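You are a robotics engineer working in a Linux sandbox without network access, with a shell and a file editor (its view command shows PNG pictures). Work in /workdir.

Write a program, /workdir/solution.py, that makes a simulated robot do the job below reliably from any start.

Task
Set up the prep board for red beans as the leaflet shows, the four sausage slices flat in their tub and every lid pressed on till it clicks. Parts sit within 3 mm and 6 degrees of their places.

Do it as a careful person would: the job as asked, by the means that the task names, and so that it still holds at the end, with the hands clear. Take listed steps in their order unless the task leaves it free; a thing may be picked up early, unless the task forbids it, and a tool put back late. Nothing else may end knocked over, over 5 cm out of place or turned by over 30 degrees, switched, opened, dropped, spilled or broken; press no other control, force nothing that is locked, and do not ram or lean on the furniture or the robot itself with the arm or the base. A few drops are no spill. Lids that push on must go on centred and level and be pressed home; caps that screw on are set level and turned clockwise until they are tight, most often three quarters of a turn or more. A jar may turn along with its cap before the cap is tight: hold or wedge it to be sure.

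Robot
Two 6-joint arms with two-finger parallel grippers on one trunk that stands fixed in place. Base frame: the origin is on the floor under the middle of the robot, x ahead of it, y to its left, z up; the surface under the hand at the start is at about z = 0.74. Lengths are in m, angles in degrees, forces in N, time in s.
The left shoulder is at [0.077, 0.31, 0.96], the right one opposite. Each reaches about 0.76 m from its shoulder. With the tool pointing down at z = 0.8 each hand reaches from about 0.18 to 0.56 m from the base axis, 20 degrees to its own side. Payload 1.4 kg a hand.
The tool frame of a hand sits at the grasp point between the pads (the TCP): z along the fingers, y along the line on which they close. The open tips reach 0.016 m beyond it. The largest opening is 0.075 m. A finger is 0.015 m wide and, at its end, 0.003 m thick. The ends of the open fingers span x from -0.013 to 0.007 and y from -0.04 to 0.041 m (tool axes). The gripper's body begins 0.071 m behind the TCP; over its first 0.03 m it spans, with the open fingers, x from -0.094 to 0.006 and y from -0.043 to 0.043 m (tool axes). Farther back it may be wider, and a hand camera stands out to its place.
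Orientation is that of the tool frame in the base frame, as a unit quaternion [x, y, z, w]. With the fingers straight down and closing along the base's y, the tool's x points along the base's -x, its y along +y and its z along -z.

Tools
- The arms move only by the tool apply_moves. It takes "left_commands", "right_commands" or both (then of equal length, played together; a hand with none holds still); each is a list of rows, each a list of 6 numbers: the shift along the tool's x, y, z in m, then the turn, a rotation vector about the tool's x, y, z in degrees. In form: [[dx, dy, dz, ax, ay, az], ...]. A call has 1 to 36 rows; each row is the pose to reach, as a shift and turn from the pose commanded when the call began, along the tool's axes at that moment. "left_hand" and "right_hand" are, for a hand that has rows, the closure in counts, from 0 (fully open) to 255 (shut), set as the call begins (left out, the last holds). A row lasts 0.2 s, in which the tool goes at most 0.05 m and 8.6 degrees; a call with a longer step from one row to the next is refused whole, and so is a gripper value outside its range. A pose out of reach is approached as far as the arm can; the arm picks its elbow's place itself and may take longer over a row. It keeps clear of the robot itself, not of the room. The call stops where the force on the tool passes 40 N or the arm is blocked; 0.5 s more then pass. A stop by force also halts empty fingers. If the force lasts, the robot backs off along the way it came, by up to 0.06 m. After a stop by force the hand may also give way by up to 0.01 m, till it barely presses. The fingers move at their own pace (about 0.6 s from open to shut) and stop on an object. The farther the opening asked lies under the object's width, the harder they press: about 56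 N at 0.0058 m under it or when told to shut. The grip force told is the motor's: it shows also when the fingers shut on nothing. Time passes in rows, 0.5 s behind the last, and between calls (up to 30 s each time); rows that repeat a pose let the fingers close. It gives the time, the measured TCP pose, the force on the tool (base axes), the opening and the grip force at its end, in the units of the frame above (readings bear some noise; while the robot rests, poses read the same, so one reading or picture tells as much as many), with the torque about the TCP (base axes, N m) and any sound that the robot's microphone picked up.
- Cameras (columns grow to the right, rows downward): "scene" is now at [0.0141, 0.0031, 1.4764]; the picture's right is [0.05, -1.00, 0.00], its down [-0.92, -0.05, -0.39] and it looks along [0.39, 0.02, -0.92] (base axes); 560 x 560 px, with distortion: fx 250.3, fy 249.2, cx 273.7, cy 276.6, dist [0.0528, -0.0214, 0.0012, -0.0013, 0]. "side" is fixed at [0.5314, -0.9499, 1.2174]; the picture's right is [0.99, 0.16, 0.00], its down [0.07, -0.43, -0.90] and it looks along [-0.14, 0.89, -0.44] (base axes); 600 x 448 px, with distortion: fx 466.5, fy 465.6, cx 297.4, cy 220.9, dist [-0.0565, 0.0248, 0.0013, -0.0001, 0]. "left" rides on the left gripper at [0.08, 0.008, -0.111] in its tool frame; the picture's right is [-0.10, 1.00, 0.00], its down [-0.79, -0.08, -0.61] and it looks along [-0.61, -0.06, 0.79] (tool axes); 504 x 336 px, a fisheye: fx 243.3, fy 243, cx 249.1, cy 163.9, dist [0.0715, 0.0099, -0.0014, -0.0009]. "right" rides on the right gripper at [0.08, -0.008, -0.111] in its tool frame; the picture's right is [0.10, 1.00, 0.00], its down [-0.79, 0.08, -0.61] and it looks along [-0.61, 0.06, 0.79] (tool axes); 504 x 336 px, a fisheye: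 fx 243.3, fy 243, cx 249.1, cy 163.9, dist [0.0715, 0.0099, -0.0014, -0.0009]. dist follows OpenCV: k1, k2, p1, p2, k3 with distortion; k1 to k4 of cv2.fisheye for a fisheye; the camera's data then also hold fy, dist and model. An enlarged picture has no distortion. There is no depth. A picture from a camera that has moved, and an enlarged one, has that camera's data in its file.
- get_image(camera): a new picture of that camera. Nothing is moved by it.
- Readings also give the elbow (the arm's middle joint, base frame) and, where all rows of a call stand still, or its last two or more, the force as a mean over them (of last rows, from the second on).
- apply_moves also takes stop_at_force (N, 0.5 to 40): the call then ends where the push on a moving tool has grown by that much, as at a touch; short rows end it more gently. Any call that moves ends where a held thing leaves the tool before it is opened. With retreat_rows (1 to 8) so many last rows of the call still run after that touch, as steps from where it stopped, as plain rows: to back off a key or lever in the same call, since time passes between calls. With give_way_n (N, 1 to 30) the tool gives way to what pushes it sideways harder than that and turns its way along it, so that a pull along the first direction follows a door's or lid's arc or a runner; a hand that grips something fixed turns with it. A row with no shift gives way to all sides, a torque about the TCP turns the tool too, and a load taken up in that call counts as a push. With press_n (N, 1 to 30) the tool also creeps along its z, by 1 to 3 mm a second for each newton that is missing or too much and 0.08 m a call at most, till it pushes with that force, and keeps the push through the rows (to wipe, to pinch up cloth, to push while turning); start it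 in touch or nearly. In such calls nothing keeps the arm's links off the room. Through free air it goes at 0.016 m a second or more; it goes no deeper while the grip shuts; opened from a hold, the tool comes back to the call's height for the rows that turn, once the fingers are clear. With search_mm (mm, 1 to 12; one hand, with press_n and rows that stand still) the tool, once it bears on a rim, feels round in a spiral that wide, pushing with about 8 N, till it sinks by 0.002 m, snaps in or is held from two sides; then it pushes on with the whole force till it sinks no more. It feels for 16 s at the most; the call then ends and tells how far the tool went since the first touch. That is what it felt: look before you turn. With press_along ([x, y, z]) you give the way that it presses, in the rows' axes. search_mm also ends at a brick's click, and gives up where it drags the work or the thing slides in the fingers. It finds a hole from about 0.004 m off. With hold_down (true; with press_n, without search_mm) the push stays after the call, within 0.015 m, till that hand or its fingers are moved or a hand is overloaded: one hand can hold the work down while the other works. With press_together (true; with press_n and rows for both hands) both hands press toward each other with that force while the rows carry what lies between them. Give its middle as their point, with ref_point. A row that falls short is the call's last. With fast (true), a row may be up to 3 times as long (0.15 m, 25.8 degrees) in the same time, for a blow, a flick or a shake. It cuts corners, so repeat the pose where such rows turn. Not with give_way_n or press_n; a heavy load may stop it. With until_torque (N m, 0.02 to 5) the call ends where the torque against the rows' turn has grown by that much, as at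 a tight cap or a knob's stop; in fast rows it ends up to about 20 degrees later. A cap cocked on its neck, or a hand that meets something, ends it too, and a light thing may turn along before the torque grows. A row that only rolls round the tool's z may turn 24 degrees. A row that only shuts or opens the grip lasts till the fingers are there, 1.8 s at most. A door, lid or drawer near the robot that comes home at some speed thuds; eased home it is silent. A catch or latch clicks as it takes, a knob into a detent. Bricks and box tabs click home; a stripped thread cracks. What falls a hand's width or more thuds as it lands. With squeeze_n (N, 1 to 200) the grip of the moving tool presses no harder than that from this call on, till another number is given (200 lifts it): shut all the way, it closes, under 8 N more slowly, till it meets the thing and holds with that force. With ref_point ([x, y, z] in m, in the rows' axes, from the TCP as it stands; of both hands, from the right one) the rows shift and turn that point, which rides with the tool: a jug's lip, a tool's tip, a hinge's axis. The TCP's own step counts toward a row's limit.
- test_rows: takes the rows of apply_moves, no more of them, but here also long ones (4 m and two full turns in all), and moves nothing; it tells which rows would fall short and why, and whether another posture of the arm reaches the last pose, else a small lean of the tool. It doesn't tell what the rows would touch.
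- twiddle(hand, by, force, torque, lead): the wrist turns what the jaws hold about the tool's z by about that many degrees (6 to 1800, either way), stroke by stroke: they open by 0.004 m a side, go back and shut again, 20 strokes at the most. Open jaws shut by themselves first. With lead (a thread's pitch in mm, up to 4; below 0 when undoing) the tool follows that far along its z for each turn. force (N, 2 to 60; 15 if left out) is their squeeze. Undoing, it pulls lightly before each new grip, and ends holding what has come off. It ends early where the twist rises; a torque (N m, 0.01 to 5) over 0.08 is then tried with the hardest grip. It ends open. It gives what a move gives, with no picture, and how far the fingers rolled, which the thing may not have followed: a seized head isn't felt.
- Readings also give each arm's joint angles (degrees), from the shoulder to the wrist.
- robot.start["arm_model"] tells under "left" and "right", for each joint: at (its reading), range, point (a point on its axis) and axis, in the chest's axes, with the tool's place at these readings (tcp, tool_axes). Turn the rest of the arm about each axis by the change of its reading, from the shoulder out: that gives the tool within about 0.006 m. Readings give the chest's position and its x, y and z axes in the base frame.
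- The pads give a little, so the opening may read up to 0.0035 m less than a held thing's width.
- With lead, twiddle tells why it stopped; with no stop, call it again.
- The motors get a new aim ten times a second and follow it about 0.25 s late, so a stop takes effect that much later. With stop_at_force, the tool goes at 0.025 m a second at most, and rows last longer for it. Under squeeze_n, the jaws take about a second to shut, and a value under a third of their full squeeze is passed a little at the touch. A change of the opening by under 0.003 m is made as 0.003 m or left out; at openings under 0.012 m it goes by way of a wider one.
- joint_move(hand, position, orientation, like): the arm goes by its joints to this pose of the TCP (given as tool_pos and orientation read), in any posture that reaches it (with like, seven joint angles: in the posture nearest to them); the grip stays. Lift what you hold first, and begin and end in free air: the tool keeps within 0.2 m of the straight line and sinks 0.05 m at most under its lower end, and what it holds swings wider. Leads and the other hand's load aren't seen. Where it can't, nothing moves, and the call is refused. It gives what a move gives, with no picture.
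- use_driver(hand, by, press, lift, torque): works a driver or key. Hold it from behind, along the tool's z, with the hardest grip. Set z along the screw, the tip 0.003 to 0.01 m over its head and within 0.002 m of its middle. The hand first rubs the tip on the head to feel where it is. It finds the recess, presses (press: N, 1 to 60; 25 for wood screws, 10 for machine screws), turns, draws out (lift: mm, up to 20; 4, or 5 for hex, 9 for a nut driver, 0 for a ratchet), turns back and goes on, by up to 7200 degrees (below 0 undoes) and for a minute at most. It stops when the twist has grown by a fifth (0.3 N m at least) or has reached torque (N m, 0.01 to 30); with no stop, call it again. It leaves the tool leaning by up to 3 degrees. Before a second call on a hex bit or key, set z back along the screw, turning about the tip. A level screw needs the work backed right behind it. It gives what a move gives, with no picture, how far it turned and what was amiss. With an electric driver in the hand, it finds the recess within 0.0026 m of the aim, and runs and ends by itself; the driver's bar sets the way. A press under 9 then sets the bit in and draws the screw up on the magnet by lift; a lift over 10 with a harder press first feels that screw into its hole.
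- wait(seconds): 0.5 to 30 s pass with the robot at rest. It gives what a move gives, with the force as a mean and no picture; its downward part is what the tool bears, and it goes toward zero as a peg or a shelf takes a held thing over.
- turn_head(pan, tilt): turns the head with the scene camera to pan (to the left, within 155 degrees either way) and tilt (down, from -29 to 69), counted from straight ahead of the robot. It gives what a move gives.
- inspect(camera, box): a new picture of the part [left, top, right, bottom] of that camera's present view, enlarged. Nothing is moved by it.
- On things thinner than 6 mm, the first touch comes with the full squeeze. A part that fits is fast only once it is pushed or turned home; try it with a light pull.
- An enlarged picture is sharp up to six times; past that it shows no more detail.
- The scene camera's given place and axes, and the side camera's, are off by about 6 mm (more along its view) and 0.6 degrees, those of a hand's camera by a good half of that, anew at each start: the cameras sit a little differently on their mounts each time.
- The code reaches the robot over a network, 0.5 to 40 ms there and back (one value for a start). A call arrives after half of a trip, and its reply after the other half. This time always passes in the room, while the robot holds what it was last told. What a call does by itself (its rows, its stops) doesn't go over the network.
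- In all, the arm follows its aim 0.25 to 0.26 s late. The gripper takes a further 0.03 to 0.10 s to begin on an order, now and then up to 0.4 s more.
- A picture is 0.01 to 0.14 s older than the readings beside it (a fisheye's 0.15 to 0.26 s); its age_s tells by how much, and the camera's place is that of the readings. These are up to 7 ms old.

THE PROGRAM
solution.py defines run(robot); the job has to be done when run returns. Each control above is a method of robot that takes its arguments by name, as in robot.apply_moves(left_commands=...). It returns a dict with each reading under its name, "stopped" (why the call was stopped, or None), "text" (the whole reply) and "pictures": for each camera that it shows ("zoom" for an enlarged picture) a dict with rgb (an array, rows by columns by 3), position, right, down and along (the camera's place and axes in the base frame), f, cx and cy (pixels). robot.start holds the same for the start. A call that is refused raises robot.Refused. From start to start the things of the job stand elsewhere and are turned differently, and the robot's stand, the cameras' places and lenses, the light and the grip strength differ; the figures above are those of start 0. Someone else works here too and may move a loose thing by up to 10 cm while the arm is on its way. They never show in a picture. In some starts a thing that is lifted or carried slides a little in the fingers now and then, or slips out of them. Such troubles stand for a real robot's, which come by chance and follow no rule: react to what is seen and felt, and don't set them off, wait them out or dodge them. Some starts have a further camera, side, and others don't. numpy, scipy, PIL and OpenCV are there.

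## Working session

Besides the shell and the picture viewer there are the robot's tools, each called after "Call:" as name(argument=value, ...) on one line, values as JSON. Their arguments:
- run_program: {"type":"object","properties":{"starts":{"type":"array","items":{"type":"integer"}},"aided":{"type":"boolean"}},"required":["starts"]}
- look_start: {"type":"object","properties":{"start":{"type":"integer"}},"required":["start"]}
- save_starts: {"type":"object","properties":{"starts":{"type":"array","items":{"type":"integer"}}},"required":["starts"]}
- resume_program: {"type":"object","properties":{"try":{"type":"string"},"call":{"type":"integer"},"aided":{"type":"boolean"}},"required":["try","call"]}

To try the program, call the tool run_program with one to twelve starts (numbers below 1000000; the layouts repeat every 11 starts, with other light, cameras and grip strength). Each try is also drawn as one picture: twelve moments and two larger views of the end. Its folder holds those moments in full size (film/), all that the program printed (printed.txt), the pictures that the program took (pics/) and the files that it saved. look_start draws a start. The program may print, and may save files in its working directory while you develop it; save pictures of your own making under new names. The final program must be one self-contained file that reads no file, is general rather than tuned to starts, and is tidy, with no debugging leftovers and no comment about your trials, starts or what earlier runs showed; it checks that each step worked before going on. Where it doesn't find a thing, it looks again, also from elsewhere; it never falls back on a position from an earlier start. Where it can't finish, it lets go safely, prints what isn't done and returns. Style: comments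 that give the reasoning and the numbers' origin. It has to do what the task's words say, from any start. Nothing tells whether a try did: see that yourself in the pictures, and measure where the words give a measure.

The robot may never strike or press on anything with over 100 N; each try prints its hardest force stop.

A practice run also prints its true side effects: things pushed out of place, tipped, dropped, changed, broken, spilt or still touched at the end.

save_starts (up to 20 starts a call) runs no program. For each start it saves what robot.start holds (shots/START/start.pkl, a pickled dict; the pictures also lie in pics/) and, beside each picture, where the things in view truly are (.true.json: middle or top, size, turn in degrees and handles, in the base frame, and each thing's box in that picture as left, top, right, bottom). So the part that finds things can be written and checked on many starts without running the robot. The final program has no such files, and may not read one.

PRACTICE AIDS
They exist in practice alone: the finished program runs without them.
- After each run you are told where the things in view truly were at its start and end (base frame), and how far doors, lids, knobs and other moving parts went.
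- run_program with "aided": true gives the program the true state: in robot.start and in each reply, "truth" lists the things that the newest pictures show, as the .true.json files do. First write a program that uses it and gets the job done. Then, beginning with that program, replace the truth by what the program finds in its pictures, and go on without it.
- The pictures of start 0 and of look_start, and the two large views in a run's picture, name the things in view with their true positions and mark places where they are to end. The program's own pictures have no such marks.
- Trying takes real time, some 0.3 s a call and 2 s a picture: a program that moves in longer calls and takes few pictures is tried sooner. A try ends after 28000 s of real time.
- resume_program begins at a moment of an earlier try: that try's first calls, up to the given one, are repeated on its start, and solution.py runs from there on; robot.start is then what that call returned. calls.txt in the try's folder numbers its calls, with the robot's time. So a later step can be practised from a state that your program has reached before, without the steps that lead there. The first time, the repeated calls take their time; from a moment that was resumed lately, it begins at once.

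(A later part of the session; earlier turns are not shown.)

```bash
cd /workdir; cat src/s2_vision.py
```

```text
# ---------------------------------------------------------------------------
# Pictures
# ---------------------------------------------------------------------------

# A tone is a log colour on three axes: brightness, red against green, yellow
# against blue. Exposure and colour cast cancel in the difference of two tones.
TONE_AXES = np.array([[0.3, 0.3, 0.3], [0.71, -0.71, 0], [0.41, 0.41, -0.82]], np.float32)
# Each surface's tone less the table's, on top and on an upright side, as measured in pictures.
TONES = {name: np.array(pair) for name, pair in {
    'table': ((0, 0, 0), (0, 0, 0)),
    'wood': ((0.13, 0.16, 0.44), (-0.6, 0.17, 0.45)),
    'recess': ((-0.1, 0.2, 0.49), (-0.55, 0.25, 0.6)),
    'red': ((-0.5, 0.95, 0.65), (-0.9, 0.9, 0.6)),
    'green': ((-0.55, -0.55, 0.33), (-1.0, -0.47, 0.25)),
    'yellow': ((-0.07, 0.12, 1.2), (-0.48, 0.17, 1.0)),
    'white': ((0.42, 0.04, 0.07), (0.05, 0.03, 0.07)),
    'orange': ((-0.36, 0.55, 1.12), (-0.66, 0.5, 0.85)),
    'black': ((-0.93, 0.02, 0.01), (-1.0, 0.07, 0.13)),
    'brown': ((-0.43, 0.28, 0.57), (-0.75, 0.18, 0.45)),
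    'meat': ((0.17, 0.21, 0.19), (-0.85, 0.45, 0.4)),
}.items()}
DARKER = np.array([-0.6, 0, 0])


def tone(rgb):
    return np.log(rgb + 12) @ TONE_AXES.T


class View:
    """One picture with its lens and the pose of its camera."""

    def __init__(self, picture, pose=None):
        self.rgb = np.ascontiguousarray(picture['rgb'])
        self.size = np.array(self.rgb.shape[1::-1])
        self.focal = np.array([picture['f'], picture.get('fy', picture['f'])])
        self.centre = np.array([picture['cx'], picture['cy']])
        self.model = picture.get('model')
        self.dist = picture.get('dist')
        axes = np.array([picture['right'], picture['down'], picture['along']]).T
        self.stated = Pose(picture['position'], Rotation.from_matrix(axes).as_matrix())
        self.pose = pose or self.stated
        self.smooth = cv2.GaussianBlur(self.rgb.astype(np.float32), (0, 0), 0.7)
        self.tones = tone(self.smooth)
        self.usable = np.ones(self.rgb.shape[:2], np.float32)
        # What an edge counts for if its contrast is not the expected one.
        self.leniency = 0.0

    def project(self, points):
        c = self.pose.local(points)
        if self.model == 'fisheye':
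            r = norm(c[..., :2]) + 1e-12
            t = np.arctan2(r, c[..., 2])
            bent = t * (1 + sum(k * t ** (2 * i + 2) for i, k in enumerate(self.dist)))
            xy = c[..., :2] * (np.where(t < 1.5, bent, 3.0) / r)[..., None]
        else:
            xy = c[..., :2] / np.maximum(c[..., 2:], 1e-3)
            if self.model == 'radial':
                k1, k2, p1, p2, k3 = self.dist
                x, y = xy[..., 0], xy[..., 1]
                r2 = np.minimum(x * x + y * y, 2.5)
                gain = 1 + k1 * r2 + k2 * r2 ** 2 + k3 * r2 ** 3
                xy = np.stack([x * gain + 2 * p1 * x * y + p2 * (r2 + 2 * x * x),
                               y * gain + p1 * (r2 + 2 * y * y) + 2 * p2 * x * y], -1)
        return xy * self.focal + self.centre

    def on_plane(self, pixels, z):
        """Where the rays through pixels of an undistorted picture meet the height z."""
        xy = (np.asarray(pixels, float) - self.centre) / self.focal
        rays = np.concatenate([xy, np.ones_like(xy[..., :1])], -1) @ self.pose.R.T
        return self.pose.p + rays * ((z - self.pose.p[2]) / np.minimum(rays[..., 2:], -1e-3))

    def sample(self, image, pixels):
        """Values of an image of this picture's size at pixels; zero outside of it."""
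        flat = np.clip(pixels, -1e4, 1e4).reshape(-1, 2).astype(np.float32)
        count = len(flat)
        # cv2.remap takes its points as rows of limited length.
        grid = np.zeros((count // 1024 + 1, 1024, 2), np.float32)
        grid.reshape(-1, 2)[:count] = flat
        values = cv2.remap(image, grid, None, cv2.INTER_LINEAR, borderValue=0)
        return values.reshape(-1, *image.shape[2:])[:count].reshape(
            *pixels.shape[:-1], *image.shape[2:])

    def hide(self, points, margin):
        """Leaves the convex hull of these points, and margin pixels round it, unused."""
        pixels = np.clip(self.project(points), -3000, 3000).astype(np.int32)
        hull = cv2.convexHull(pixels)
        cv2.fillConvexPoly(self.usable, hull, 0)
        cv2.polylines(self.usable, [hull], True, 0, max(1, int(2 * margin)))


# ---------------------------------------------------------------------------
# The things and their outlines
# ---------------------------------------------------------------------------

class Edges:
    """Points on outlines, each with its tangent, its outward normal and the
    tones on its inner and outer side (NaN: whatever lies behind)."""

    def __init__(self, points, tangents, normals, inner, outer=None):
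        shape = np.shape(points)
        self.points = np.array(points, float)
        self.tangents = np.broadcast_to(tangents, shape).astype(float)
        self.normals = np.broadcast_to(normals, shape).astype(float)
        self.inner = np.broadcast_to(inner, shape).astype(float)
        self.outer = np.broadcast_to(np.nan if outer is None else outer, shape).astype(float)

    def fields(self):
        return self.points, self.tangents, self.normals, self.inner, self.outer

    def __getitem__(self, keep):
        return Edges(*(f[keep] for f in self.fields()))

    def placed(self, pose):
        return Edges(pose.world(self.points), self.tangents @ pose.R.T,
                     self.normals @ pose.R.T, self.inner, self.outer)

    @staticmethod
    def join(parts):
        return Edges(*(np.concatenate(f) for f in zip(*(p.fields() for p in parts))))


def ring(count):
    """Unit radials and tangents round the z axis."""
    a = (np.arange(count) + 0.5) * 2 * math.pi / count
    radial = np.c_[np.cos(a), np.sin(a), np.zeros(count)]
    return radial, np.cross(UP, radial)


def line(a, b, count, trim=0.06):
    share = np.linspace(trim, 1 - trim, count)[:, None]
    return np.asarray(a) * (1 - share) + np.asarray(b) * share


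def slab(origin, direction, low, high):
    """The stretch of origin + t * direction that lies between low and high."""
    direction = np.where(np.abs(direction) < 1e-12, 1e-12, direction)
    a, b = (low - origin) / direction, (high - origin) / direction
    return np.minimum(a, b), np.maximum(a, b)


# Radius, height and the radius of the rounded edges, measured in enlarged pictures.
SHAPES = {
    'tub': (0.027, 0.060, 0.001), 'jar': (0.018, 0.056, 0.001),
    'lid': (0.0303, 0.014, 0.0012), 'slice': (0.0188, 0.012, 0.0012),
    'plate': (0.075, 0.010, 0.0),
}
TUB_BORE, TUB_FLOOR = 0.0243, 0.004
PLATE_FLOOR = 0.004
# How far a lid reaches down over its tub's rim, lying loose and pressed home.
LID_RESTING, LID_HOME = 0.0055, 0.008
# A jar's label covers 143 degrees of it, between 21 and 34.5 mm up; its cap begins at 42 mm.
LABEL_ARC, CAP_FROM = 143, 0.042


class Part:
    """A round thing. Its pose is that of the middle of its underside."""

    def __init__(self, kind, colour, pose):
        self.kind, self.colour, self.pose = kind, colour, pose
        self.radius, self.height, self.rounding = SHAPES[kind]
        self.top_tone, self.side_tone = TONES[colour]
        self.doubt = None
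        self.mishaps = collections.Counter()  # by the hand's side and tilt
        self.label = np.zeros(360)  # for each degree round a jar: seen labelled (1) or bare (-1)
        self.unsure = False  # whether a hand has yet to make out how it lies

    def __str__(self):
        return 'sausage slice' if self.kind == 'slice' else f'{self.colour} {self.kind}'

    @property
    def top(self):
        return self.pose.world([0, 0, self.height])

    @property
    def middle(self):
        return self.pose.world([0, 0, self.height / 2])

    @property
    def rise(self):
        """How far its middle is over its lowest point."""
        return self.radius * math.sin(self.pose.lean) + self.height / 2 * abs(math.cos(self.pose.lean))

    @property
    def spot(self):
        """The point under its middle on whatever it rests on."""
        return self.middle - UP * self.rise

    @property
    def fallen(self):
        return self.pose.lean > 12 * DEG

    def posed(self, spot, axes):
        """Its pose when it rests on a spot with these axes."""
        return Pose(spot - Part(self.kind, self.colour, Pose(R=axes)).spot, axes)

    def resting(self, spot, axes):
        """Its pose when it stands or lies on a spot, with about these axes."""
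        axis = axes[:, 2]
        level = unit(axis * ((0, 0, 1) if abs(axis[2]) > 0.7 else (1, 1, 0)))
        return self.posed(spot, swing(axis, level) @ axes)

    def label_middle(self):
        """Where the middle of a jar's label points, in its own axes, and by what angle that may be off."""
        score = ndimage.uniform_filter1d(self.label, LABEL_ARC, mode='wrap') * LABEL_ARC
        likely = ring(360)[0][score > score.max() - 1.5]
        middle = unit(likely.mean(0) + 1e-6 * likely[0])
        return middle, math.acos(np.clip((likely @ middle).min(), -1, 1))

    def hull(self, grow=0.0):
        radial = ring(20)[0] * (self.radius + grow)
        return self.pose.world(np.r_[radial - grow * UP, radial + (self.height + grow) * UP])

    def crossing(self, starts, directions, grow=0.0):
        """Where the lines starts + t * directions enter and leave it."""
        o, d = self.pose.local(starts), directions @ self.pose.R
        a = (d[:, :2] ** 2).sum(1) + 1e-12
        b = (o[:, :2] * d[:, :2]).sum(1)
        disc = b * b - a * ((o[:, :2] ** 2).sum(1) - (self.radius + grow) ** 2)
        root = np.sqrt(np.maximum(disc, 0))
        low, high = slab(o[:, 2], d[:, 2], -grow, self.height + grow)
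        enter, leave = np.maximum((-b - root) / a, low), np.minimum((-b + root) / a, high)
        return enter, np.where(disc > 0, leave, enter - 1)

    def edges(self, eye):
        e = self.pose.local(eye)
        radial, tangent = ring(48)
        if self.kind == 'plate':
            return Edges(radial * self.radius + UP * self.height, tangent, radial, self.top_tone).placed(self.pose)
        facing = radial @ e > self.radius
        reach, parts = norm(e[:2]), []
        for z, outward in ((self.height, 1), (0.0, -1)):
            # A rounded edge is a torus: its outline lies beside its core,
            # square to the line of sight.
            core = radial * (self.radius - self.rounding) + UP * (z - outward * self.rounding)
            normal = unit(np.cross(tangent, e - core))
            normal *= np.sign(((radial + outward * UP) * normal).sum(1))[:, None]
            end_seen = outward * (e[2] - z) > 0
            top_seen = end_seen and outward > 0
            rim = Edges(core + normal * self.rounding, tangent, normal, self.top_tone if top_seen else self.side_tone)
            parts.append(rim[facing != end_seen])
            if top_seen and self.kind == 'jar' and e[2] - z < 0.3 * reach:
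                # At a grazing angle the cap shines grey, so that its near edge is the clearer one.
                parts.append(rim[facing])
        if reach > self.radius * 1.05:
            for sign in (1, -1):
                side = rot_z(direction(e) + sign * math.acos(self.radius / reach))[:, 0]
                foot = side * self.radius
                parts.append(Edges(line(foot, foot + UP * self.height, int(self.height / 0.004), 0.15),
                                   UP, side, self.side_tone))
        if e[2] > self.height + 0.01:
            if self.kind == 'tub':
                parts.append(Edges(radial * TUB_BORE + UP * self.height, tangent, radial,
                                   self.top_tone + DARKER, self.top_tone)[radial @ unit(e * (1, 1, 0)) > -0.5])
            if self.kind in ('slice', 'lid'):
                parts.append(Edges(radial * (self.radius - self.rounding) + UP * self.height,
                                   tangent, radial, self.top_tone, self.side_tone)[facing])
        return Edges.join(parts).placed(self.pose)


class Board:
    """The prep board. Its pose is that of the middle of its top face; x runs
    along its rows as the leaflet reads, y from the jars' row to the tubs'.
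    The measures come from a rectified picture of it."""

    kind = 'board'
    HALF = np.array([0.165, 0.082])
    THICKNESS = 0.022
    DEPTH = 0.014
    CHAMFER = 0.0015
    COLUMNS = (-0.12, -0.04, 0.04, 0.12)
    # Each row: its y, its recesses' radius, the y of its colour dots, the leaflet's colours.
    ROWS = {'tub': (0.042, 0.0278, -0.002, ('yellow', 'green', 'white', 'red')),
            'jar': (-0.036, 0.0188, -0.069, ('orange', 'black', 'yellow', 'brown'))}
    DOT_OFFSET, DOT_RADIUS = -0.0295, 0.006

    def __init__(self, pose):
        self.pose = pose
        self.top_tone, self.side_tone = TONES['wood']
        # All else is mapped from it, the arms included.
        self.doubt = on_table(0.0005, 0.1 * DEG)

    def __str__(self):
        return 'prep board'

    def seat(self, part):
        """The middle of the floor of the part's recess."""
        y, _, _, colours = self.ROWS[part.kind]
        return self.pose.world([self.COLUMNS[colours.index(part.colour)], y, -self.DEPTH])

    def crossing(self, starts, directions, grow=0.0):
        low, high = slab(self.pose.local(starts), directions @ self.pose.R,
                         np.r_[-self.HALF, -self.THICKNESS] - grow, np.r_[self.HALF, 0] + grow)
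        return low.max(1), high.min(1)

    def edges(self, eye):
        e = self.pose.local(eye)
        parts = []
        corners = [np.r_[self.HALF * s, 0] for s in ((1, 1), (-1, 1), (-1, -1), (1, -1))]
        for a, b in zip(corners, corners[1:] + corners[:1]):
            along = unit(b - a)
            out = np.cross(along, UP)
            points = line(a, b, int(norm(b - a) / 0.006), 0.02)
            side_shown = (e - a) @ out / e[2]
            if side_shown < -0.03:
                parts.append(Edges(points, along, out, self.top_tone))
            elif side_shown > 0.15:
                parts.append(Edges(points, along, out, self.top_tone, self.side_tone))
                parts.append(Edges(points[::2] - UP * self.THICKNESS, along, out, self.side_tone))
        radial, tangent = ring(32)
        dot_radial, dot_tangent = ring(10)
        for y, radius, dot_y, colours in self.ROWS.values():
            for x, colour in zip(self.COLUMNS, colours):
                centre = np.array([x, y, 0])
                bore = centre + radial * radius - UP * self.CHAMFER
                slope = ((e - bore) * radial).sum(1) / e[2]
                parts.append(Edges(bore, tangent, radial, TONES['recess'][1],
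                                   self.top_tone)[slope < -0.15])
                # On the near side the chamfer's lower edge is the outline up to
                # a view of 45 degrees, then its upper edge.
                near = np.where(slope[:, None] > 1, bore + (radial + UP) * self.CHAMFER, bore)
                parts.append(Edges(near, tangent, radial, TONES['recess'][0],
                                   self.top_tone)[slope > 0.15])
                dot = np.array([x + self.DOT_OFFSET, dot_y, 0]) + dot_radial * self.DOT_RADIUS
                parts.append(Edges(dot, dot_tangent, dot_radial, TONES[colour][0], self.top_tone))
        return Edges.join(parts).placed(self.pose)


def visible_edges(thing, others, eye):
    """The thing's outline without what the others hide, and with what lies behind it."""
    edges = thing.edges(eye)
    to_eye = unit(eye - edges.points)
    keep = np.ones(len(to_eye), bool)
    behind = np.zeros((len(keep), 3))
    nearest = np.full(len(keep), -np.inf)
    for other in others:
        if other is thing:
            continue
        # A thing that stands on another is not hidden by it, hence the shrunk board.
        enter, leave = other.crossing(edges.points, to_eye, -0.001 if other.kind == 'board' else 0.001)
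        hit = leave > enter
        hides = hit & (leave > 0.003)
        if (thing.kind, other.kind) == ('slice', 'tub'):
            # What lies in a tub shows through its mouth.
            exits = other.pose.local(edges.points + leave[:, None] * to_eye)
            hides &= (enter > 0) | (norm(exits[:, :2]) > TUB_BORE - 0.001)
        keep &= ~hides
        backdrop = hit & (leave > nearest)
        behind[backdrop] = other.top_tone
        nearest[backdrop] = leave[backdrop]
    edges.outer = np.where(np.isnan(edges.outer), behind, edges.outer)
    return edges[keep]


# ---------------------------------------------------------------------------
# Fitting outlines to a picture
# ---------------------------------------------------------------------------

class Trace:
    """The outlines of some things as a view should show them."""

    def __init__(self, view, things, others):
        self.view = view
        parts = [visible_edges(t, others, view.pose.p) for t in things]
        edges = Edges.join(parts)
        owner = np.concatenate([np.full(len(p.points), i) for i, p in enumerate(parts)])
        pixels = view.project(edges.points)
        shown = ((pixels > -15) & (pixels < view.size + 15)).all(1)
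        edges, self.owner, self.pixels = edges[shown], owner[shown], pixels[shown]
        self.points = edges.points
        moved = np.stack([view.project(self.points + 1e-4 * axis) for axis in np.eye(3)], -1)
        jacobian = (moved - self.pixels[..., None]) / 1e-4
        along = unit(np.einsum('nij,nj->ni', jacobian, edges.tangents))
        across = along[:, ::-1] * [1, -1]
        outward = np.einsum('ni,nij,nj->n', across, jacobian, edges.normals)
        self.across = across * np.where(outward < 0, -1, 1)[:, None]
        # How far an edge moves across itself in the picture as its point moves in space.
        self.gain = np.einsum('ni,nij->nj', self.across, jacobian)
        # Shadows change the brightness only, so where the hue differs, it counts for little.
        contrast = edges.inner - edges.outer
        self.weights = np.ones_like(contrast)
        self.weights[:, 0] = np.interp(norm(contrast[:, 1:]), (0.2, 0.5), (1.0, 0.3))
        contrast = contrast * self.weights
        # Where both sides are much alike, shading decides which is the brighter.
        self.either_way = norm(contrast) < 0.2
        self.direction = np.where(self.either_way[:, None], (1.0, 0, 0), unit(contrast))
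        self.contrast = np.clip(norm(contrast), 0.25, 0.6)

    def best_shift(self, reach):
        """The shift of all outlines, within reach pixels, that lays them best on the picture."""
        view = self.view
        step = max(1.0, reach / 12)
        tones = cv2.GaussianBlur(view.tones, (0, 0), 0.7 * step)
        grid = np.arange(-12, 13) * reach / 12
        shifts = np.stack(np.meshgrid(grid, grid), -1).reshape(-1, 2)
        pick = slice(None, None, len(self.pixels) // 400 + 1)
        at = self.pixels[pick] + shifts[:, None]
        gap = self.across[pick] * (1.2 * step + 1)
        change = (view.sample(tones, at - gap) - view.sample(tones, at + gap)) * self.weights[pick]
        usable = view.sample(view.usable, at - gap) * view.sample(view.usable, at + gap) > 0.99
        response = (change * self.direction[pick]).sum(-1)
        stray = norm(change - response[..., None] * self.direction[pick])
        response = np.where(self.either_way[pick], 0.7 * np.abs(response), response)
        score = np.clip((response - 0.5 * stray) / self.contrast[pick], 0, 1)
        total = np.where(usable, score, 0.15).sum(1) * (1 - 0.1 * (norm(shifts) / reach) ** 2)
        return shifts[np.argmax(total)]

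    def measure(self, reach):
        """For each point: how far out the picture's edge lies (pixels), how
        clear that edge is (0 to 1), and whether the point is in view at all."""
        view = self.view
        pitch, half = 0.5, 3
        count = int(reach / pitch) + 2 * half
        offsets = np.arange(-count, count + 1) * pitch
        at = self.pixels[:, None] + offsets[:, None] * self.across[:, None]
        usable = view.sample(view.usable, at) > 0.99
        usable = usable[:, :-2 * half] & usable[:, 2 * half:]
        tones, colours = view.sample(view.tones, at), view.sample(view.smooth, at)
        change = (tones[:, :-2 * half] - tones[:, 2 * half:]) * self.weights[:, None]
        offsets = offsets[half:-half]
        response = np.einsum('nkc,nc->nk', change, self.direction)
        stray = norm(change - response[..., None] * self.direction[:, None])
        response = np.where(self.either_way[:, None], np.abs(response), response)
        response = np.maximum(response - 0.3 * stray, view.leniency * norm(change)) * usable / self.contrast[:, None]
        liking = np.sqrt(response) * np.exp(-0.5 * (offsets / (1.2 * reach)) ** 2)
        peak = (response[:, 1:-1] >= response[:, :-2]) & (response[:, 1:-1] >= response[:, 2:])
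        liking[:, 1:-1] *= peak
        best = np.argmax(liking[:, half:-half], 1) + half
        rows = np.arange(len(best))
        # The edge is found in log colour, but placed in plain colour, where blur doesn't shift it.
        window = best[:, None] + np.arange(-half, half + 1)
        slope = (colours[:, :-2 * half] - colours[:, 2 * half:])[rows[:, None], window]
        strength = np.einsum('nkc,nc->nk', slope, unit(slope[:, half]))
        strength = np.maximum(strength - 0.65 * strength.max(1, keepdims=True), 0) + 1e-9
        found = (strength * offsets[window]).sum(1) / strength.sum(1)
        clear = np.clip((response[rows, best] - 0.1) / 0.35, 0, 1) * (liking[rows, best] > 0)
        clear *= usable[rows[:, None], window].all(1)
        return found, clear, usable[:, len(offsets) // 2]


def spread(shift, turn):
    """A pose's covariance from its standard deviations along and about the base axes."""
    sigmas = np.r_[np.broadcast_to(shift, 3), np.broadcast_to(turn, 3)]
    return np.diag(np.maximum(sigmas, 1e-6) ** 2)


def on_table(shift, yaw=0.0):
    return spread((shift, shift, 0), (0, 0, yaw))


FIXED = spread(0, 0)


class Fit:
    """Moves the view's camera and the things till their outlines lie on the picture.

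    doubts gives the covariance of each thing's pose, camera_doubt that of the
    camera's. They start up to reach (an angle) from where they belong. Afterwards
    support tells for each thing the share of its outline in view that lies on an
    edge, and seen the share of it that is in view."""

    def __init__(self, view, doubts, others, camera_doubt=FIXED, reach=1.5 * DEG):
        self.view, self.things, self.others = view, list(doubts), others
        self.movers = [view] + self.things
        self.priors = [m.pose for m in self.movers]
        self.stiffness = [np.linalg.inv(d) for d in [camera_doubt] + list(doubts.values())]
        pixels = reach * view.focal[0]
        if pixels > 7:
            trace = self.trace()
            if len(trace.pixels):
                found = trace.across @ trace.best_shift(pixels)
                self.solve(trace, found, np.ones(len(found)), 20.0)
        for window in (max(6.0, 0.4 * pixels), max(4.0, 0.2 * pixels), 3.0, 2.0, 2.0):
            trace = self.trace()
            found, clear, in_view = trace.measure(window)
            left = self.solve(trace, found, clear, 0.3 * window)
        count = len(self.things)
        on_edge = np.bincount(trace.owner, (clear > 0.2) & (np.abs(left) < 1.2), count)
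        shown = np.bincount(trace.owner, in_view, count)
        self.support = dict(zip(self.things, on_edge / np.maximum(shown, 8)))
        self.seen = {thing: points / len(thing.edges(view.pose.p).points) for thing, points in zip(self.things, shown)}
        self.points_on_edge = int(on_edge.sum())
        self.overall = on_edge.sum() / max(shown.sum(), 1)

    def trace(self):
        return Trace(self.view, self.things, self.others)

    def solve(self, trace, found, clear, tolerance):
        """One robust Gauss-Newton step; returns what is left of each edge's offset."""
        size = 6 * len(self.movers)
        jacobian = np.zeros((len(found), size))
        stiffness, pull = np.zeros((size, size)), np.zeros(size)
        for i, mover in enumerate(self.movers):
            rows, sign = (slice(None), -1) if i == 0 else (trace.owner == i - 1, 1)
            block = slice(6 * i, 6 * i + 6)
            gain = sign * trace.gain[rows]
            jacobian[rows, block] = np.c_[gain, np.cross(trace.points[rows] - mover.pose.p, gain)]
            stiffness[block, block] = self.stiffness[i]
            pull[block] = self.stiffness[i] @ mover.pose.step_to(self.priors[i])
        left = found
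        for scale in (2.0, 1.4, 1.0, 1.0):
            # Neighbouring points err together, so each counts as if a whole pixel uncertain.
            weighted = jacobian.T * (clear / (1 + (left / (scale * tolerance)) ** 2))
            information = weighted @ jacobian + stiffness
            step = np.linalg.solve(information, weighted @ found + pull)
            left = found - jacobian @ step
        for i, mover in enumerate(self.movers):
            mover.pose = mover.pose.nudged(step[6 * i:6 * i + 6])
        covariance = np.linalg.inv(information)
        self.doubt = {m: covariance[6 * i:6 * i + 6, 6 * i:6 * i + 6]
                      for i, m in enumerate(self.movers)}
        return left
```

```bash
cd /workdir; cat src/s3_arm.py src/s4_find.py
```

```text
# ---------------------------------------------------------------------------
# The arms' build
# ---------------------------------------------------------------------------

SIDES = {'left': 1, 'right': -1}
# Link lengths from robot.start['arm_model'], turned back to the upright pose.
SHOULDER_OFFSET, UPPER_ARM, FOREARM, WRIST = 0.02, 0.264, np.array([-0.06, 0, 0.245]), 0.074
TOOL = np.array([0.044, 0, 0.1663])
# The joints' ranges less their readings' errors, in angles in which both arms are alike.
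# The elbow is straight at 14 degrees; short of 26 it would be hard to steer.
JOINT_LOW = np.array([-142, -82, 26, -80, -79, -108]) * DEG
JOINT_HIGH = np.array([142, 112, 168, 84, 79, 108]) * DEG
# Places to work at are planned within these; on the way and in pressing, there is this much more.
JOINT_SPARE = 3 * DEG
JOINT_AXES = (2, 1, 1, 1, 0, 2)
# N m per rad, from how far each joint yielded while the tool pressed on something.
JOINT_STIFFNESS = np.array([400, 400, 350, 22, 18, 10])
FULL_OPENING = 0.075
TIP = 0.016  # the fingertips reach that far beyond the TCP


def arm_base(side):
    return np.array([0.06, 0.3 * SIDES[side], 0.96])


def arm_frames(side, q):
    """The frames of the six links, each at its joint, and the tool's."""
    steps = (((SHOULDER_OFFSET, 0, 0), rot_y), ((0, 0, UPPER_ARM), rot_y), (FOREARM, rot_y),
             ((0, 0, WRIST), rot_x), ((0, 0, 0), rot_z))
    frames = [Pose(arm_base(side), rot_z(q[0]))]
    for (offset, turn), angle in zip(steps, q[1:]):
        frames.append(frames[-1] @ Pose(offset, turn(angle)))
    return frames + [frames[-1] @ Pose(TOOL)]


def solve_arm(side, tool):
    """The joint angles (elbow up) that give this tool pose; if it is too far, the elbow is straight."""
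    wrist = tool.p - tool.R @ TOOL - arm_base(side)
    heading = math.atan2(wrist[1], wrist[0])
    m = rot_z(-heading) @ tool.R
    pitch = math.atan2(m[0, 2], m[2, 2]) % (2 * math.pi)
    out = math.hypot(wrist[0], wrist[1]) - SHOULDER_OFFSET - WRIST * math.sin(pitch)
    up = wrist[2] - WRIST * math.cos(pitch)
    forearm = math.hypot(FOREARM[0], FOREARM[2])
    cosine = (out * out + up * up - UPPER_ARM ** 2 - forearm ** 2) / (2 * UPPER_ARM * forearm)
    cosine = max(-1.0, min(1.0, cosine))
    bend = math.acos(cosine)
    shoulder = math.atan2(out, up) - math.atan2(forearm * math.sin(bend), UPPER_ARM + forearm * cosine)
    elbow = bend + math.atan2(-FOREARM[0], FOREARM[2])
    return np.array([heading, shoulder, elbow, pitch - shoulder - elbow,
                     -math.asin(max(-1.0, min(1.0, m[1, 2]))), math.atan2(m[1, 0], m[1, 1])])


def tool_axes(heading, tilt):
    """Fingers down and closing level, then tipped by tilt toward heading, away from the camera."""
    return rot_z(heading) @ rot_y(math.pi - tilt)


@functools.cache
def camera_mount(side):
    """The hand camera's nominal pose in the tool frame."""
    s = SIDES[side]
    axes = np.array([[-0.0974 * s, 0.9952, 0], [-0.7871, -0.077 * s, -0.612],
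                     [-0.6091, -0.0596 * s, 0.7908]]).T
    return Pose((0.0803, 0.008 * s, -0.111), Rotation.from_matrix(axes).as_matrix())


# A finger as two convex pieces, by corners (x, thickness, z) in the tool frame.
FINGER_PIECES = (
    ((0.007, 0.003, TIP), (-0.008, 0.003, TIP), (-0.05, 0.012, -0.024),
     (-0.05, 0.021, -0.07), (0.007, 0.021, -0.07), (0.007, 0.021, -0.055)),
    ((-0.05, 0.012, -0.024), (-0.097, 0.021, -0.04), (-0.097, 0.021, -0.056), (-0.05, 0.021, -0.07)),
)


def hide_gripper(view, tool, opening, margin):
    """Masks the hand in its own camera's picture."""
    pieces = [[(x, y, z) for x in (0.009, -0.095) for y in (-0.045, 0.045) for z in (-0.062, -0.09)]]
    for sign in (1, -1):
        for piece in FINGER_PIECES:
            pieces.append([(x, sign * (opening / 2 + dy), z)
                           for x, thickness, z in piece for dy in (0, thickness)])
    for piece in pieces:
        view.hide(tool.world(piece), margin * view.focal[0])


class Fingers:
    """The fingers' outline as their own camera sees it, measured in its pictures:
    the inner face's far edge (x, z) and the front face's outer edge (thickness, z)."""

    kind = 'fingers'
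    INNER = ((0.007, 0.0161), (-0.0042, 0.0161), (-0.015, 0.0043), (-0.025, -0.0106))
    OUTER = ((0.0025, 0.016), (0.00715, -0.0105), (0.0128, -0.024))
    TONE = (-1.1, 0, 0)

    def __init__(self, opening):
        self.pose, self.opening = Pose(), opening

    def edges(self, eye):
        parts = []
        for sign in (1, -1):
            inner = [np.array([x, sign * self.opening / 2, z]) for x, z in self.INNER]
            outer = [np.array([0.007, sign * (self.opening / 2 + t), z]) for t, z in self.OUTER]
            for corners, outward in ((inner, (-0.3, 0, 1)), (outer, (0, sign, 0))):
                for a, b in zip(corners, corners[1:]):
                    parts.append(Edges(line(a, b, 10, 0.12), unit(b - a), outward, self.TONE))
        return Edges.join(parts).placed(self.pose)


def weight_torques(frames):
    """About what torque (N m) the arm's weight puts on its second to fifth joint."""
    masses = ((1.2, (frames[1].p + frames[2].p) / 2), (1.0, (frames[2].p + frames[3].p) / 2),
              (0.45, frames[4].p), (1.0, frames[5].world([0.003, 0, 0.055])))
    torques = []
    for joint, axis in ((1, 1), (2, 1), (3, 1), (4, 0)):
        lever = sum(mass * (centre - frames[joint].p) for mass, centre in masses[joint - 1:])
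        torques.append(9.81 * (lever[0] * frames[joint].R[1, axis] - lever[1] * frames[joint].R[0, axis]))
    return np.array(torques)


class Calibration:
    """Where an arm's hand truly is when it is read at some pose.

    A Kalman filter learns it from the hand camera's views of the things. Its state:
    six joint offsets, four joints' flex under weight (rad per N m), the shift and
    tilt of the arm's base, and a rest that holds only near the last view."""

    OFFSET, FLEX, BASE, REST = slice(0, 6), slice(6, 10), slice(10, 15), slice(15, 21)
    SIGMAS = np.r_[[2.5 * DEG] * 6, 0.001, 0.002, 0.01, 0.01, [0.008] * 3, [0.5 * DEG] * 2,
                   [0.0015] * 3, [0.3 * DEG] * 3]

    def __init__(self, side):
        self.side = side
        self.state = np.zeros(len(self.SIGMAS))
        self.doubt = np.diag(self.SIGMAS ** 2)
        self.last_view = Pose()
        self.caution = 0.0  # how much more than foreseen the elbow's and the wrist's ranges fall short

    def nearness(self, tool):
        step = self.last_view.step_to(tool)
        return math.exp(-(norm(step[:3]) / 0.25) ** 2 - (norm(step[3:]) / (60 * DEG)) ** 2)

    def joint_errors(self, q, state):
        return state[self.OFFSET] + np.r_[0, state[self.FLEX] * weight_torques(arm_frames(self.side, q)), 0]

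    def base_error(self, state):
        base = Pose(arm_base(self.side))
        return base.nudged(np.r_[state[self.BASE], 0]) @ base.inverse()

    def true_pose(self, reading, state=None):
        state = self.state if state is None else state
        q = solve_arm(self.side, reading)
        tool = self.base_error(state) @ arm_frames(self.side, q + self.joint_errors(q, state))[-1]
        return tool.nudged(state[self.REST] * self.nearness(tool))

    def joints_for(self, tool):
        """The joint readings at which the hand truly is at this pose."""
        bare = tool.nudged(-self.state[self.REST] * self.nearness(tool))
        q = solve_arm(self.side, self.base_error(self.state).inverse() @ bare)
        return q - self.joint_errors(q, self.state)

    def ranges(self, spare=0.0):
        """The lowest and the highest readings that the joints can be driven to.

        If the hand truly is pitched farther in than it is read, the elbow stalls in
        stretching and the wrist in bending up to two degrees sooner for each degree."""
        sooner = 2 * max(0.0, self.state[1:4].sum()) + self.caution
        return JOINT_LOW - spare + (0, 0, sooner, 0, 0, 0), JOINT_HIGH + spare - (0, 0, 0, sooner, 0, 0)

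    def reaching(self, tool, spare=0.0):
        """The joint readings for a true pose, or None if it is out of reach."""
        q, (low, high) = self.joints_for(tool), self.ranges(spare)
        return q if (q > low).all() and (q < high).all() else None

    def confine(self, q):
        """Joint readings brought into range; for the elbow, the hand is drawn in without turning."""
        low, high = self.ranges(JOINT_SPARE)
        return np.clip(q + max(0.0, low[2] - q[2]) * np.array([0, -0.5, 1, -0.5, 0, 0]), low, high)

    def expect(self, reading, mount):
        """The camera's pose and its covariance for a new view."""
        tool = self.true_pose(reading)
        # Some of the rest is renewed at every view, since repeated views err alike.
        keep = np.ones(len(self.state))
        keep[self.REST] = min(self.nearness(tool), 0.85)
        self.state[self.REST] *= self.nearness(tool)
        self.doubt = self.doubt * np.outer(keep, keep) + np.diag((1 - keep ** 2) * self.SIGMAS ** 2)
        self.last_view = tool
        self.expected = self.true_pose(reading) @ mount
        self.jacobian = np.array([self.expected.step_to(self.true_pose(reading, self.state + step) @ mount)
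                                  for step in 1e-5 * np.eye(len(self.state))]).T / 1e-5
        return self.expected, self.jacobian @ self.doubt @ self.jacobian.T

    def learn(self, reading, mount, camera, camera_doubt):
        """Takes over the pose and covariance that a fit has made of the expected ones."""
        before = self.jacobian @ self.doubt @ self.jacobian.T
        gain = self.doubt @ self.jacobian.T @ np.linalg.inv(before)
        for _ in range(3):
            self.state += gain @ (self.true_pose(reading) @ mount).step_to(camera)
            self.last_view = self.true_pose(reading)
        self.doubt = self.doubt + gain @ (camera_doubt - before) @ gain.T


# ---------------------------------------------------------------------------
# Finding things from the head
# ---------------------------------------------------------------------------

# What is searched: all of the table that the arms could reach.
SEARCH_X, SEARCH_Y = (0.19, 0.88), (-0.80, 0.78)


def stitch(pictures, pose=None):
    """One view from several enlargements of the same picture, which differ only in scale and shift."""
    focal = max(p['f'] for p in pictures)
    spans = [(np.array([[0, 0], p['rgb'].shape[1::-1]]) - (p['cx'], p['cy'])) * focal / p['f']
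             for p in pictures]
    low, high = np.floor(np.min(spans, (0, 1))), np.ceil(np.max(spans, (0, 1)))
    size = tuple((high - low).astype(int))
    rgb, filled = np.zeros((size[1], size[0], 3), np.uint8), np.zeros(size[::-1], np.uint8)
    for p in pictures:
        k = focal / p['f']
        warp = np.array([[k, 0, -low[0] - k * p['cx']], [0, k, -low[1] - k * p['cy']]])
        inside = cv2.warpAffine(np.ones(p['rgb'].shape[:2], np.float32), warp, size) > 0.99
        rgb[inside] = cv2.warpAffine(p['rgb'], warp, size, flags=cv2.INTER_CUBIC,
                                     borderMode=cv2.BORDER_REPLICATE)[inside]
        filled[inside] = 1
    view = View(dict(pictures[0], rgb=rgb, f=focal, cx=-low[0], cy=-low[1]), pose)
    view.usable = cv2.erode(filled, np.ones((5, 5))).astype(np.float32)
    return view


def table_grid(step, z, xs=SEARCH_X, ys=SEARCH_Y):
    x, y = np.meshgrid(np.arange(*xs, step), np.arange(*ys, step), indexing='ij')
    return np.stack([x, y, np.full_like(x, z)], -1)


def table_tone(view):
    """Most of the space before the robot is bare table."""
    pixels = view.project(table_grid(0.015, TABLE_Z, (0.25, 0.7), (-0.4, 0.4))).reshape(-1, 2)
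    return np.median(view.sample(view.tones, pixels[view.sample(view.usable, pixels) > 0.99]), 0)


def likeness(tones, model):
    """How well tones (less the table's) pass for the model's, from 0 to 1."""
    difference = tones - model
    hue_slack = 0.07 + 0.2 * norm(np.asarray(model)[..., 1:])
    return np.exp(-0.5 * ((difference[..., 0] / 0.3) ** 2 + (norm(difference[..., 1:]) / hue_slack) ** 2))


def match_patch(view, z, weight, patch, headings):
    """The pose at the height z where a patch best covers the pixels that weight marks.

    patch(x, y) tells where it wants them (1) and where not (-1)."""
    step = 0.004
    grid = table_grid(step, z)
    image = view.sample(weight.astype(np.float32), view.project(grid))
    x, y = np.meshgrid(*[np.arange(-62, 63) * step] * 2, indexing='ij')
    best, pose = -np.inf, None
    for heading in headings:
        c, s = math.cos(heading), math.sin(heading)
        wanted = patch(c * x + s * y, c * y - s * x)
        kernel = (wanted > 0) / (wanted > 0).sum() - (wanted < 0) / (wanted < 0).sum()
        score = cv2.filter2D(image, -1, kernel, borderType=cv2.BORDER_CONSTANT)
        if score.max() > best:
            best = score.max()
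            pose = Pose(grid[np.unravel_index(score.argmax(), score.shape)], rot_z(heading))
    return pose, best


def find_board(view, table, camera_doubt=FIXED):
    """The wooden rectangle of the board's size; its recesses tell which way round it lies.

    That size is known, so it also corrects the view's camera, as far as that is in doubt."""
    def patch(x, y):
        beyond = np.maximum(np.abs(x) - Board.HALF[0], np.abs(y) - Board.HALF[1])
        return np.where(beyond < 0, 1, np.where(beyond < 0.025, -1, 0))

    wood = likeness(view.tones - table, TONES['wood'][0])
    pose, score = match_patch(view, TABLE_Z + Board.THICKNESS, wood, patch, np.arange(0, 180, 2) * DEG)
    found, camera = [], view.pose
    for turn in (0, math.pi):
        board, view.pose = Board(pose @ Pose(R=rot_z(turn))), camera
        for reach in (DEG, 0):
            fit = Fit(view, {board: on_table(0.03, 3 * DEG)}, (), camera_doubt, reach)
        found.append((fit.support[board], board, view.pose))
    support, board, corrected = max(found, key=lambda option: option[0])
    good = score > 0.2 and support > 0.5
    view.pose = corrected if good else camera
    return board if good else None


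class Leaflet:
    """The standing leaflet. Its pose is that of the middle of its lower edge, x pointing behind it."""

    kind = 'leaflet'
    HALF_WIDTH, LENGTH, LEAN = 0.213, 0.30, 30 * DEG
    top_tone = TONES['white'][0]

    def __init__(self, pose):
        self.pose = pose
        self.sheet = pose @ Pose(R=rot_y(self.LEAN))

    def crossing(self, starts, directions, grow=0.0):
        low, high = slab(self.sheet.local(starts), directions @ self.sheet.R,
                         np.array([0.01, -self.HALF_WIDTH, 0]), np.array([0.012, self.HALF_WIDTH, self.LENGTH]))
        return low.max(1), high.min(1)

    def hide_in(self, view):
        view.hide(self.sheet.world([(0.003, y, z) for y in (-self.HALF_WIDTH, self.HALF_WIDTH)
                                    for z in (0, self.LENGTH)]), 0)


def find_leaflet(view, table):
    """A white band of the leaflet's width with bare table before and beside it."""
    def patch(x, y):
        beyond = np.maximum(-x, np.abs(y) - Leaflet.HALF_WIDTH)
        return np.where(x > 0.03, 0, np.where(beyond < 0, 1, np.where(beyond < 0.02, -1, 0)))

    tones = view.tones - table
    white = np.clip(tones[..., 0] / 0.2, 0, 1) * (norm(tones[..., 1:]) < 0.22)
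    pose, score = match_patch(view, TABLE_Z, white, patch, np.arange(-16, 17, 1) * DEG)
    return Leaflet(pose) if score > 0.35 else None


def find_wall(view):
    """The y of the wall on the left: the nearest long straight edge on that side of the table."""
    ys = np.arange(0.40, 0.90, 0.003)
    xs = np.linspace(0.25, 0.85, 60)
    strength = np.zeros(len(ys))
    for slope in np.arange(-0.06, 0.061, 0.015):
        y = ys[:, None] + slope * (xs - 0.5)
        points = np.stack([np.broadcast_to(xs, y.shape), y, np.full_like(y, TABLE_Z)], -1)
        inner, outer = (view.sample(view.tones, view.project(points + (0, dy, 0))) for dy in (-0.008, 0.008))
        strength = np.maximum(strength, norm(np.median(outer - inner, 1)))
    strong = strength > max(0.06, 0.6 * strength.max())
    return ys[np.argmax(strong)] if strong.any() else ys[-1]


def colour_match(view, table, part, others):
    """How well the part's faces in the picture have its colours."""
    edges = visible_edges(part, others, view.pose.p)
    pixels = view.project(edges.points - 0.003 * edges.normals)
    if not len(pixels):
        return 0.0
    tones = view.sample(view.tones, pixels) - table
    models = (part.top_tone, part.side_tone, part.side_tone + DARKER)[:3 if part.kind == 'tub' else 2]
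    return np.mean(np.max([likeness(tones, m) for m in models], 0))


def find_parts(view, table, kind, colour, spots, others, count=1):
    """Up to count upright parts of a kind, the clearest first, each with a score from 0 to 1.

    Its outline is tried at all spots (places of its underside) and fitted at the best."""
    model = Part(kind, colour, Pose())
    # Its colour has to show on its top, or on the near side of an open tub.
    toward = unit((view.pose.p - spots) * (1, 1, 0))
    probe = spots + UP * model.height + (toward * model.radius - 0.01 * UP) * (kind == 'tub')
    pixels = view.project(probe)
    tones = view.sample(view.tones, pixels) - table
    keep = np.maximum(likeness(tones, model.top_tone), likeness(tones, model.side_tone)) > 0.2
    keep &= view.sample(view.usable, pixels) > 0.5
    spots, toward = spots[keep], toward[keep]
    if not len(spots):
        return []
    edges = model.edges(np.array([0.55, 0, 0.7]))[::3]
    sides = []
    for offset in (-0.002, 0.002):
        local = edges.points + offset * edges.normals
        points = (spots[:, None] + toward[:, None] * local[:, :1]
                  + np.cross(UP, toward)[:, None] * local[:, 1:2] + UP * local[:, 2:])
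        sides.append(view.sample(view.tones, view.project(points)) - table)
    inner = np.maximum(likeness(sides[0], edges.inner), likeness(sides[0], model.side_tone))
    score = (np.clip(norm(sides[0] - sides[1]) / 0.25, 0, 1) * inner).mean(1)
    found = []
    for _ in range(2 * count + 3):
        best = np.argmax(score)
        if score[best] < 0.15:
            break
        score[norm(spots - spots[best]) < 0.015] = 0
        part = Part(kind, colour, Pose(spots[best]))
        fit = Fit(view, {part: on_table(0.005)}, others, reach=0)
        if fit.seen[part] > 0.35:
            match = min(1.0, colour_match(view, table, part, others) / 0.55)
            found.append((fit.support[part] * match, part))
    chosen = []
    for quality, part in sorted(found, key=lambda pair: -pair[0]):
        if all(norm(part.pose.p - other.pose.p) > 1.7 * part.radius for _, other in chosen):
            chosen.append((quality, part))
    return chosen[:count]


def scan_side(view, part, others, heights):
    """The colours all round a part at some heights, and how well the view shows each degree, from 0 to 1."""
    radial = ring(360)[0]
    points = part.pose.world(radial * part.radius + np.multiply.outer(heights, UP)[:, None])
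    pixels, eye = view.project(points), part.pose.local(view.pose.p) - UP * np.mean(heights)
    facing = (unit(eye * (1, 1, 0) - radial * part.radius) * radial).sum(1)
    # Two pixels to the millimetre are as good as any more.
    weight = np.clip((facing - 0.3) / 0.5, 0, 1) * min(1.0, view.focal[0] / norm(eye) / 2000)
    shown = (view.sample(view.usable, pixels) > 0.99) & (norm(eye[:2]) > 0.35 * norm(eye))
    starts = points.reshape(-1, 3)
    for other in others:
        if other is not part:
            enter, leave = other.crossing(starts, unit(view.pose.p - starts), 0.001)
            shown &= (leave < np.maximum(enter, 0.003)).reshape(shown.shape)
    return view.sample(view.smooth, pixels), weight * shown.all(0)


def read_label(view, jar, others):
    """Notes where the view shows the jar's label. It has far more blue in it than any jar above and below."""
    colours, weight = scan_side(view, jar, others, (0.017, 0.0385, 0.023, 0.0255, 0.03, 0.0325))
    blue = colours[..., 2] + 12
    ratio = blue[2:].max(0) / blue[:2].min(0)
    halfway = np.maximum(1.5, (1 + ndimage.maximum_filter1d(ratio, 15, mode='wrap')) / 2)
    jar.label += weight * (np.sign(ratio - halfway) - jar.label)


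def clash(a, b, eye):
    """Whether two candidates can't both be there: they overlap, or one would hide the other."""
    if {a.kind, b.kind} == {'plate', 'slice'}:
        return False
    if norm((a.pose.p - b.pose.p)[:2]) < a.radius + b.radius - 0.008:
        return True
    for front, back in ((a, b), (b, a)):
        enter, leave = front.crossing(back.top[None], unit(eye - back.top)[None], -0.008 * (front.kind == 'slice'))
        if leave[0] > max(enter[0], 0):
            return True
    return False


class Scene:
    """What is known of the table: the things, each with its pose and the covariance of that."""

    def __init__(self):
        tubs, jars = Board.ROWS['tub'][3], Board.ROWS['jar'][3]
        self.tubs = [Part('tub', colour, None) for colour in tubs]
        self.lids = [Part('lid', colour, None) for colour in tubs]
        self.jars = [Part('jar', colour, None) for colour in jars]
        self.slices = [Part('slice', 'meat', None) for _ in range(4)]
        self.plate = Part('plate', 'white', None)
        self.board, self.leaflet, self.wall = None, None, 0.45
        self.placed, self.clicked = [], []

    @property
    def all_parts(self):
        return [self.plate] + self.tubs + self.jars + self.lids + self.slices

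    @property
    def parts(self):
        return [part for part in self.all_parts if part.pose is not None]

    @property
    def loose(self):
        """The job's parts that still lie about."""
        return [part for part in self.parts if part not in self.placed and part is not self.plate]

    @property
    def things(self):
        return [thing for thing in (self.board, self.leaflet) if thing] + self.parts

    def host(self, part):
        """The tub that a part belongs in or on, if any."""
        if part.kind == 'lid':
            return self.tubs[self.lids.index(part)]
        return self.tubs[-1] if part.kind == 'slice' else None

    def goal(self, part):
        """Where the part's foot is when the fingers let go of it for good."""
        host = self.host(part)
        if not host:
            return self.board.seat(part)
        mouth = host.top if host in self.placed else self.board.seat(host) + UP * host.height
        return mouth - LID_RESTING * UP * (part.kind == 'lid')

    def is_done(self, part):
        return part in (self.clicked if part.kind == 'lid' else self.placed)

    def anchor(self):
        """Whatever is in its place rides with the board, within the play that it has there."""
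        stack = TUB_FLOOR
        for part in self.placed:
            host = self.host(part)
            foot, play = self.board.seat(host or part), 0.0005
            if part.kind == 'lid':
                foot[2] += host.height - (LID_HOME if part in self.clicked else LID_RESTING)
            elif part.kind == 'slice':
                foot[2] += stack
                stack, play = stack + part.height, 0.003
            part.pose, part.doubt = Pose(foot), on_table(play)

    def forget(self, part):
        """The part's place is no longer known."""
        part.pose = None
        for record in (self.placed, self.clicked):
            if part in record:
                record.remove(part)

    def review(self, view):
        """The parts that a view from the head doesn't show where they were."""
        def shift_of(thing, doubt):
            before = thing.pose
            fit = Fit(view, {thing: doubt}, self.things, reach=0.8 * DEG)
            shift, thing.pose = norm(thing.pose.p - before.p), before
            return 0.0 if fit.seen[thing] < 0.25 else shift if fit.support[thing] > 0.35 else math.inf

        if self.leaflet:
            self.leaflet.hide_in(view)
        if shift_of(self.board, on_table(0.006, DEG)) > 0.008:
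            self.board = find_board(view, table_tone(view)) or self.board
        self.anchor()
        # Of a closed tub only its lid shows well, and of what it holds too little.
        covered = [part if part.kind == 'slice' else self.host(part) for part in self.placed]
        return [part for part in self.parts if part not in covered and shift_of(part, on_table(0.006)) > 0.01]

    def bare_table(self, points, margin=0.0):
        """Which points are clear of the board, the leaflet and the wall."""
        free = (np.abs(self.board.pose.local(points)[..., :2]) > Board.HALF + margin).any(-1)
        if self.leaflet:
            local = self.leaflet.pose.local(points)
            free &= (local[..., 0] < -margin) | (np.abs(local[..., 1]) > Leaflet.HALF_WIDTH + margin)
        return free & (points[..., 1] < self.wall - margin)

    def search(self, view):
        """Looks for the parts whose place isn't known."""
        table = table_tone(view)
        if self.leaflet:
            self.leaflet.hide_in(view)
        spots = table_grid(0.003, TABLE_Z).reshape(-1, 3)
        spots = spots[self.bare_table(spots)]
        missing = [part for part in self.all_parts if part.pose is None]
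        for colour in dict.fromkeys(part.colour for part in missing):
            wanted = [part for part in missing if part.colour == colour]
            if colour == 'meat' and self.plate.pose is not None:
                on_plate = norm((spots - self.plate.pose.p)[:, :2]) < self.plate.radius - 0.01
                places = spots + PLATE_FLOOR * UP * on_plate[:, None]
            else:
                places = spots
            options = {}
            for kind in {part.kind for part in wanted}:
                found = find_parts(view, table, kind, colour, places, self.things, 6 if kind == 'slice' else 3)
                options[kind] = [(quality, part) for quality, part in found if quality > 0.35
                                 and not any(clash(part, other, view.pose.p) for other in self.parts)]
            # Things of one colour pass for each other, so they are chosen together.
            best, chosen = 0.0, ()
            for choice in itertools.product(*(options[part.kind] + [(0.0, None)] for part in wanted)):
                total = sum(quality for quality, _ in choice)
                there = [part for _, part in choice if part]
                if total > best and not any(clash(a, b, view.pose.p) for a, b in itertools.combinations(there, 2)):
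                    best, chosen = total, choice
            for part, (_, found) in zip(wanted, chosen):
                if found:
                    # The head camera's errors bend the map, the more the farther from the board.
                    part.pose = found.pose
                    part.doubt = on_table(0.002 + 0.008 * norm(found.pose.p - self.board.pose.p))
```

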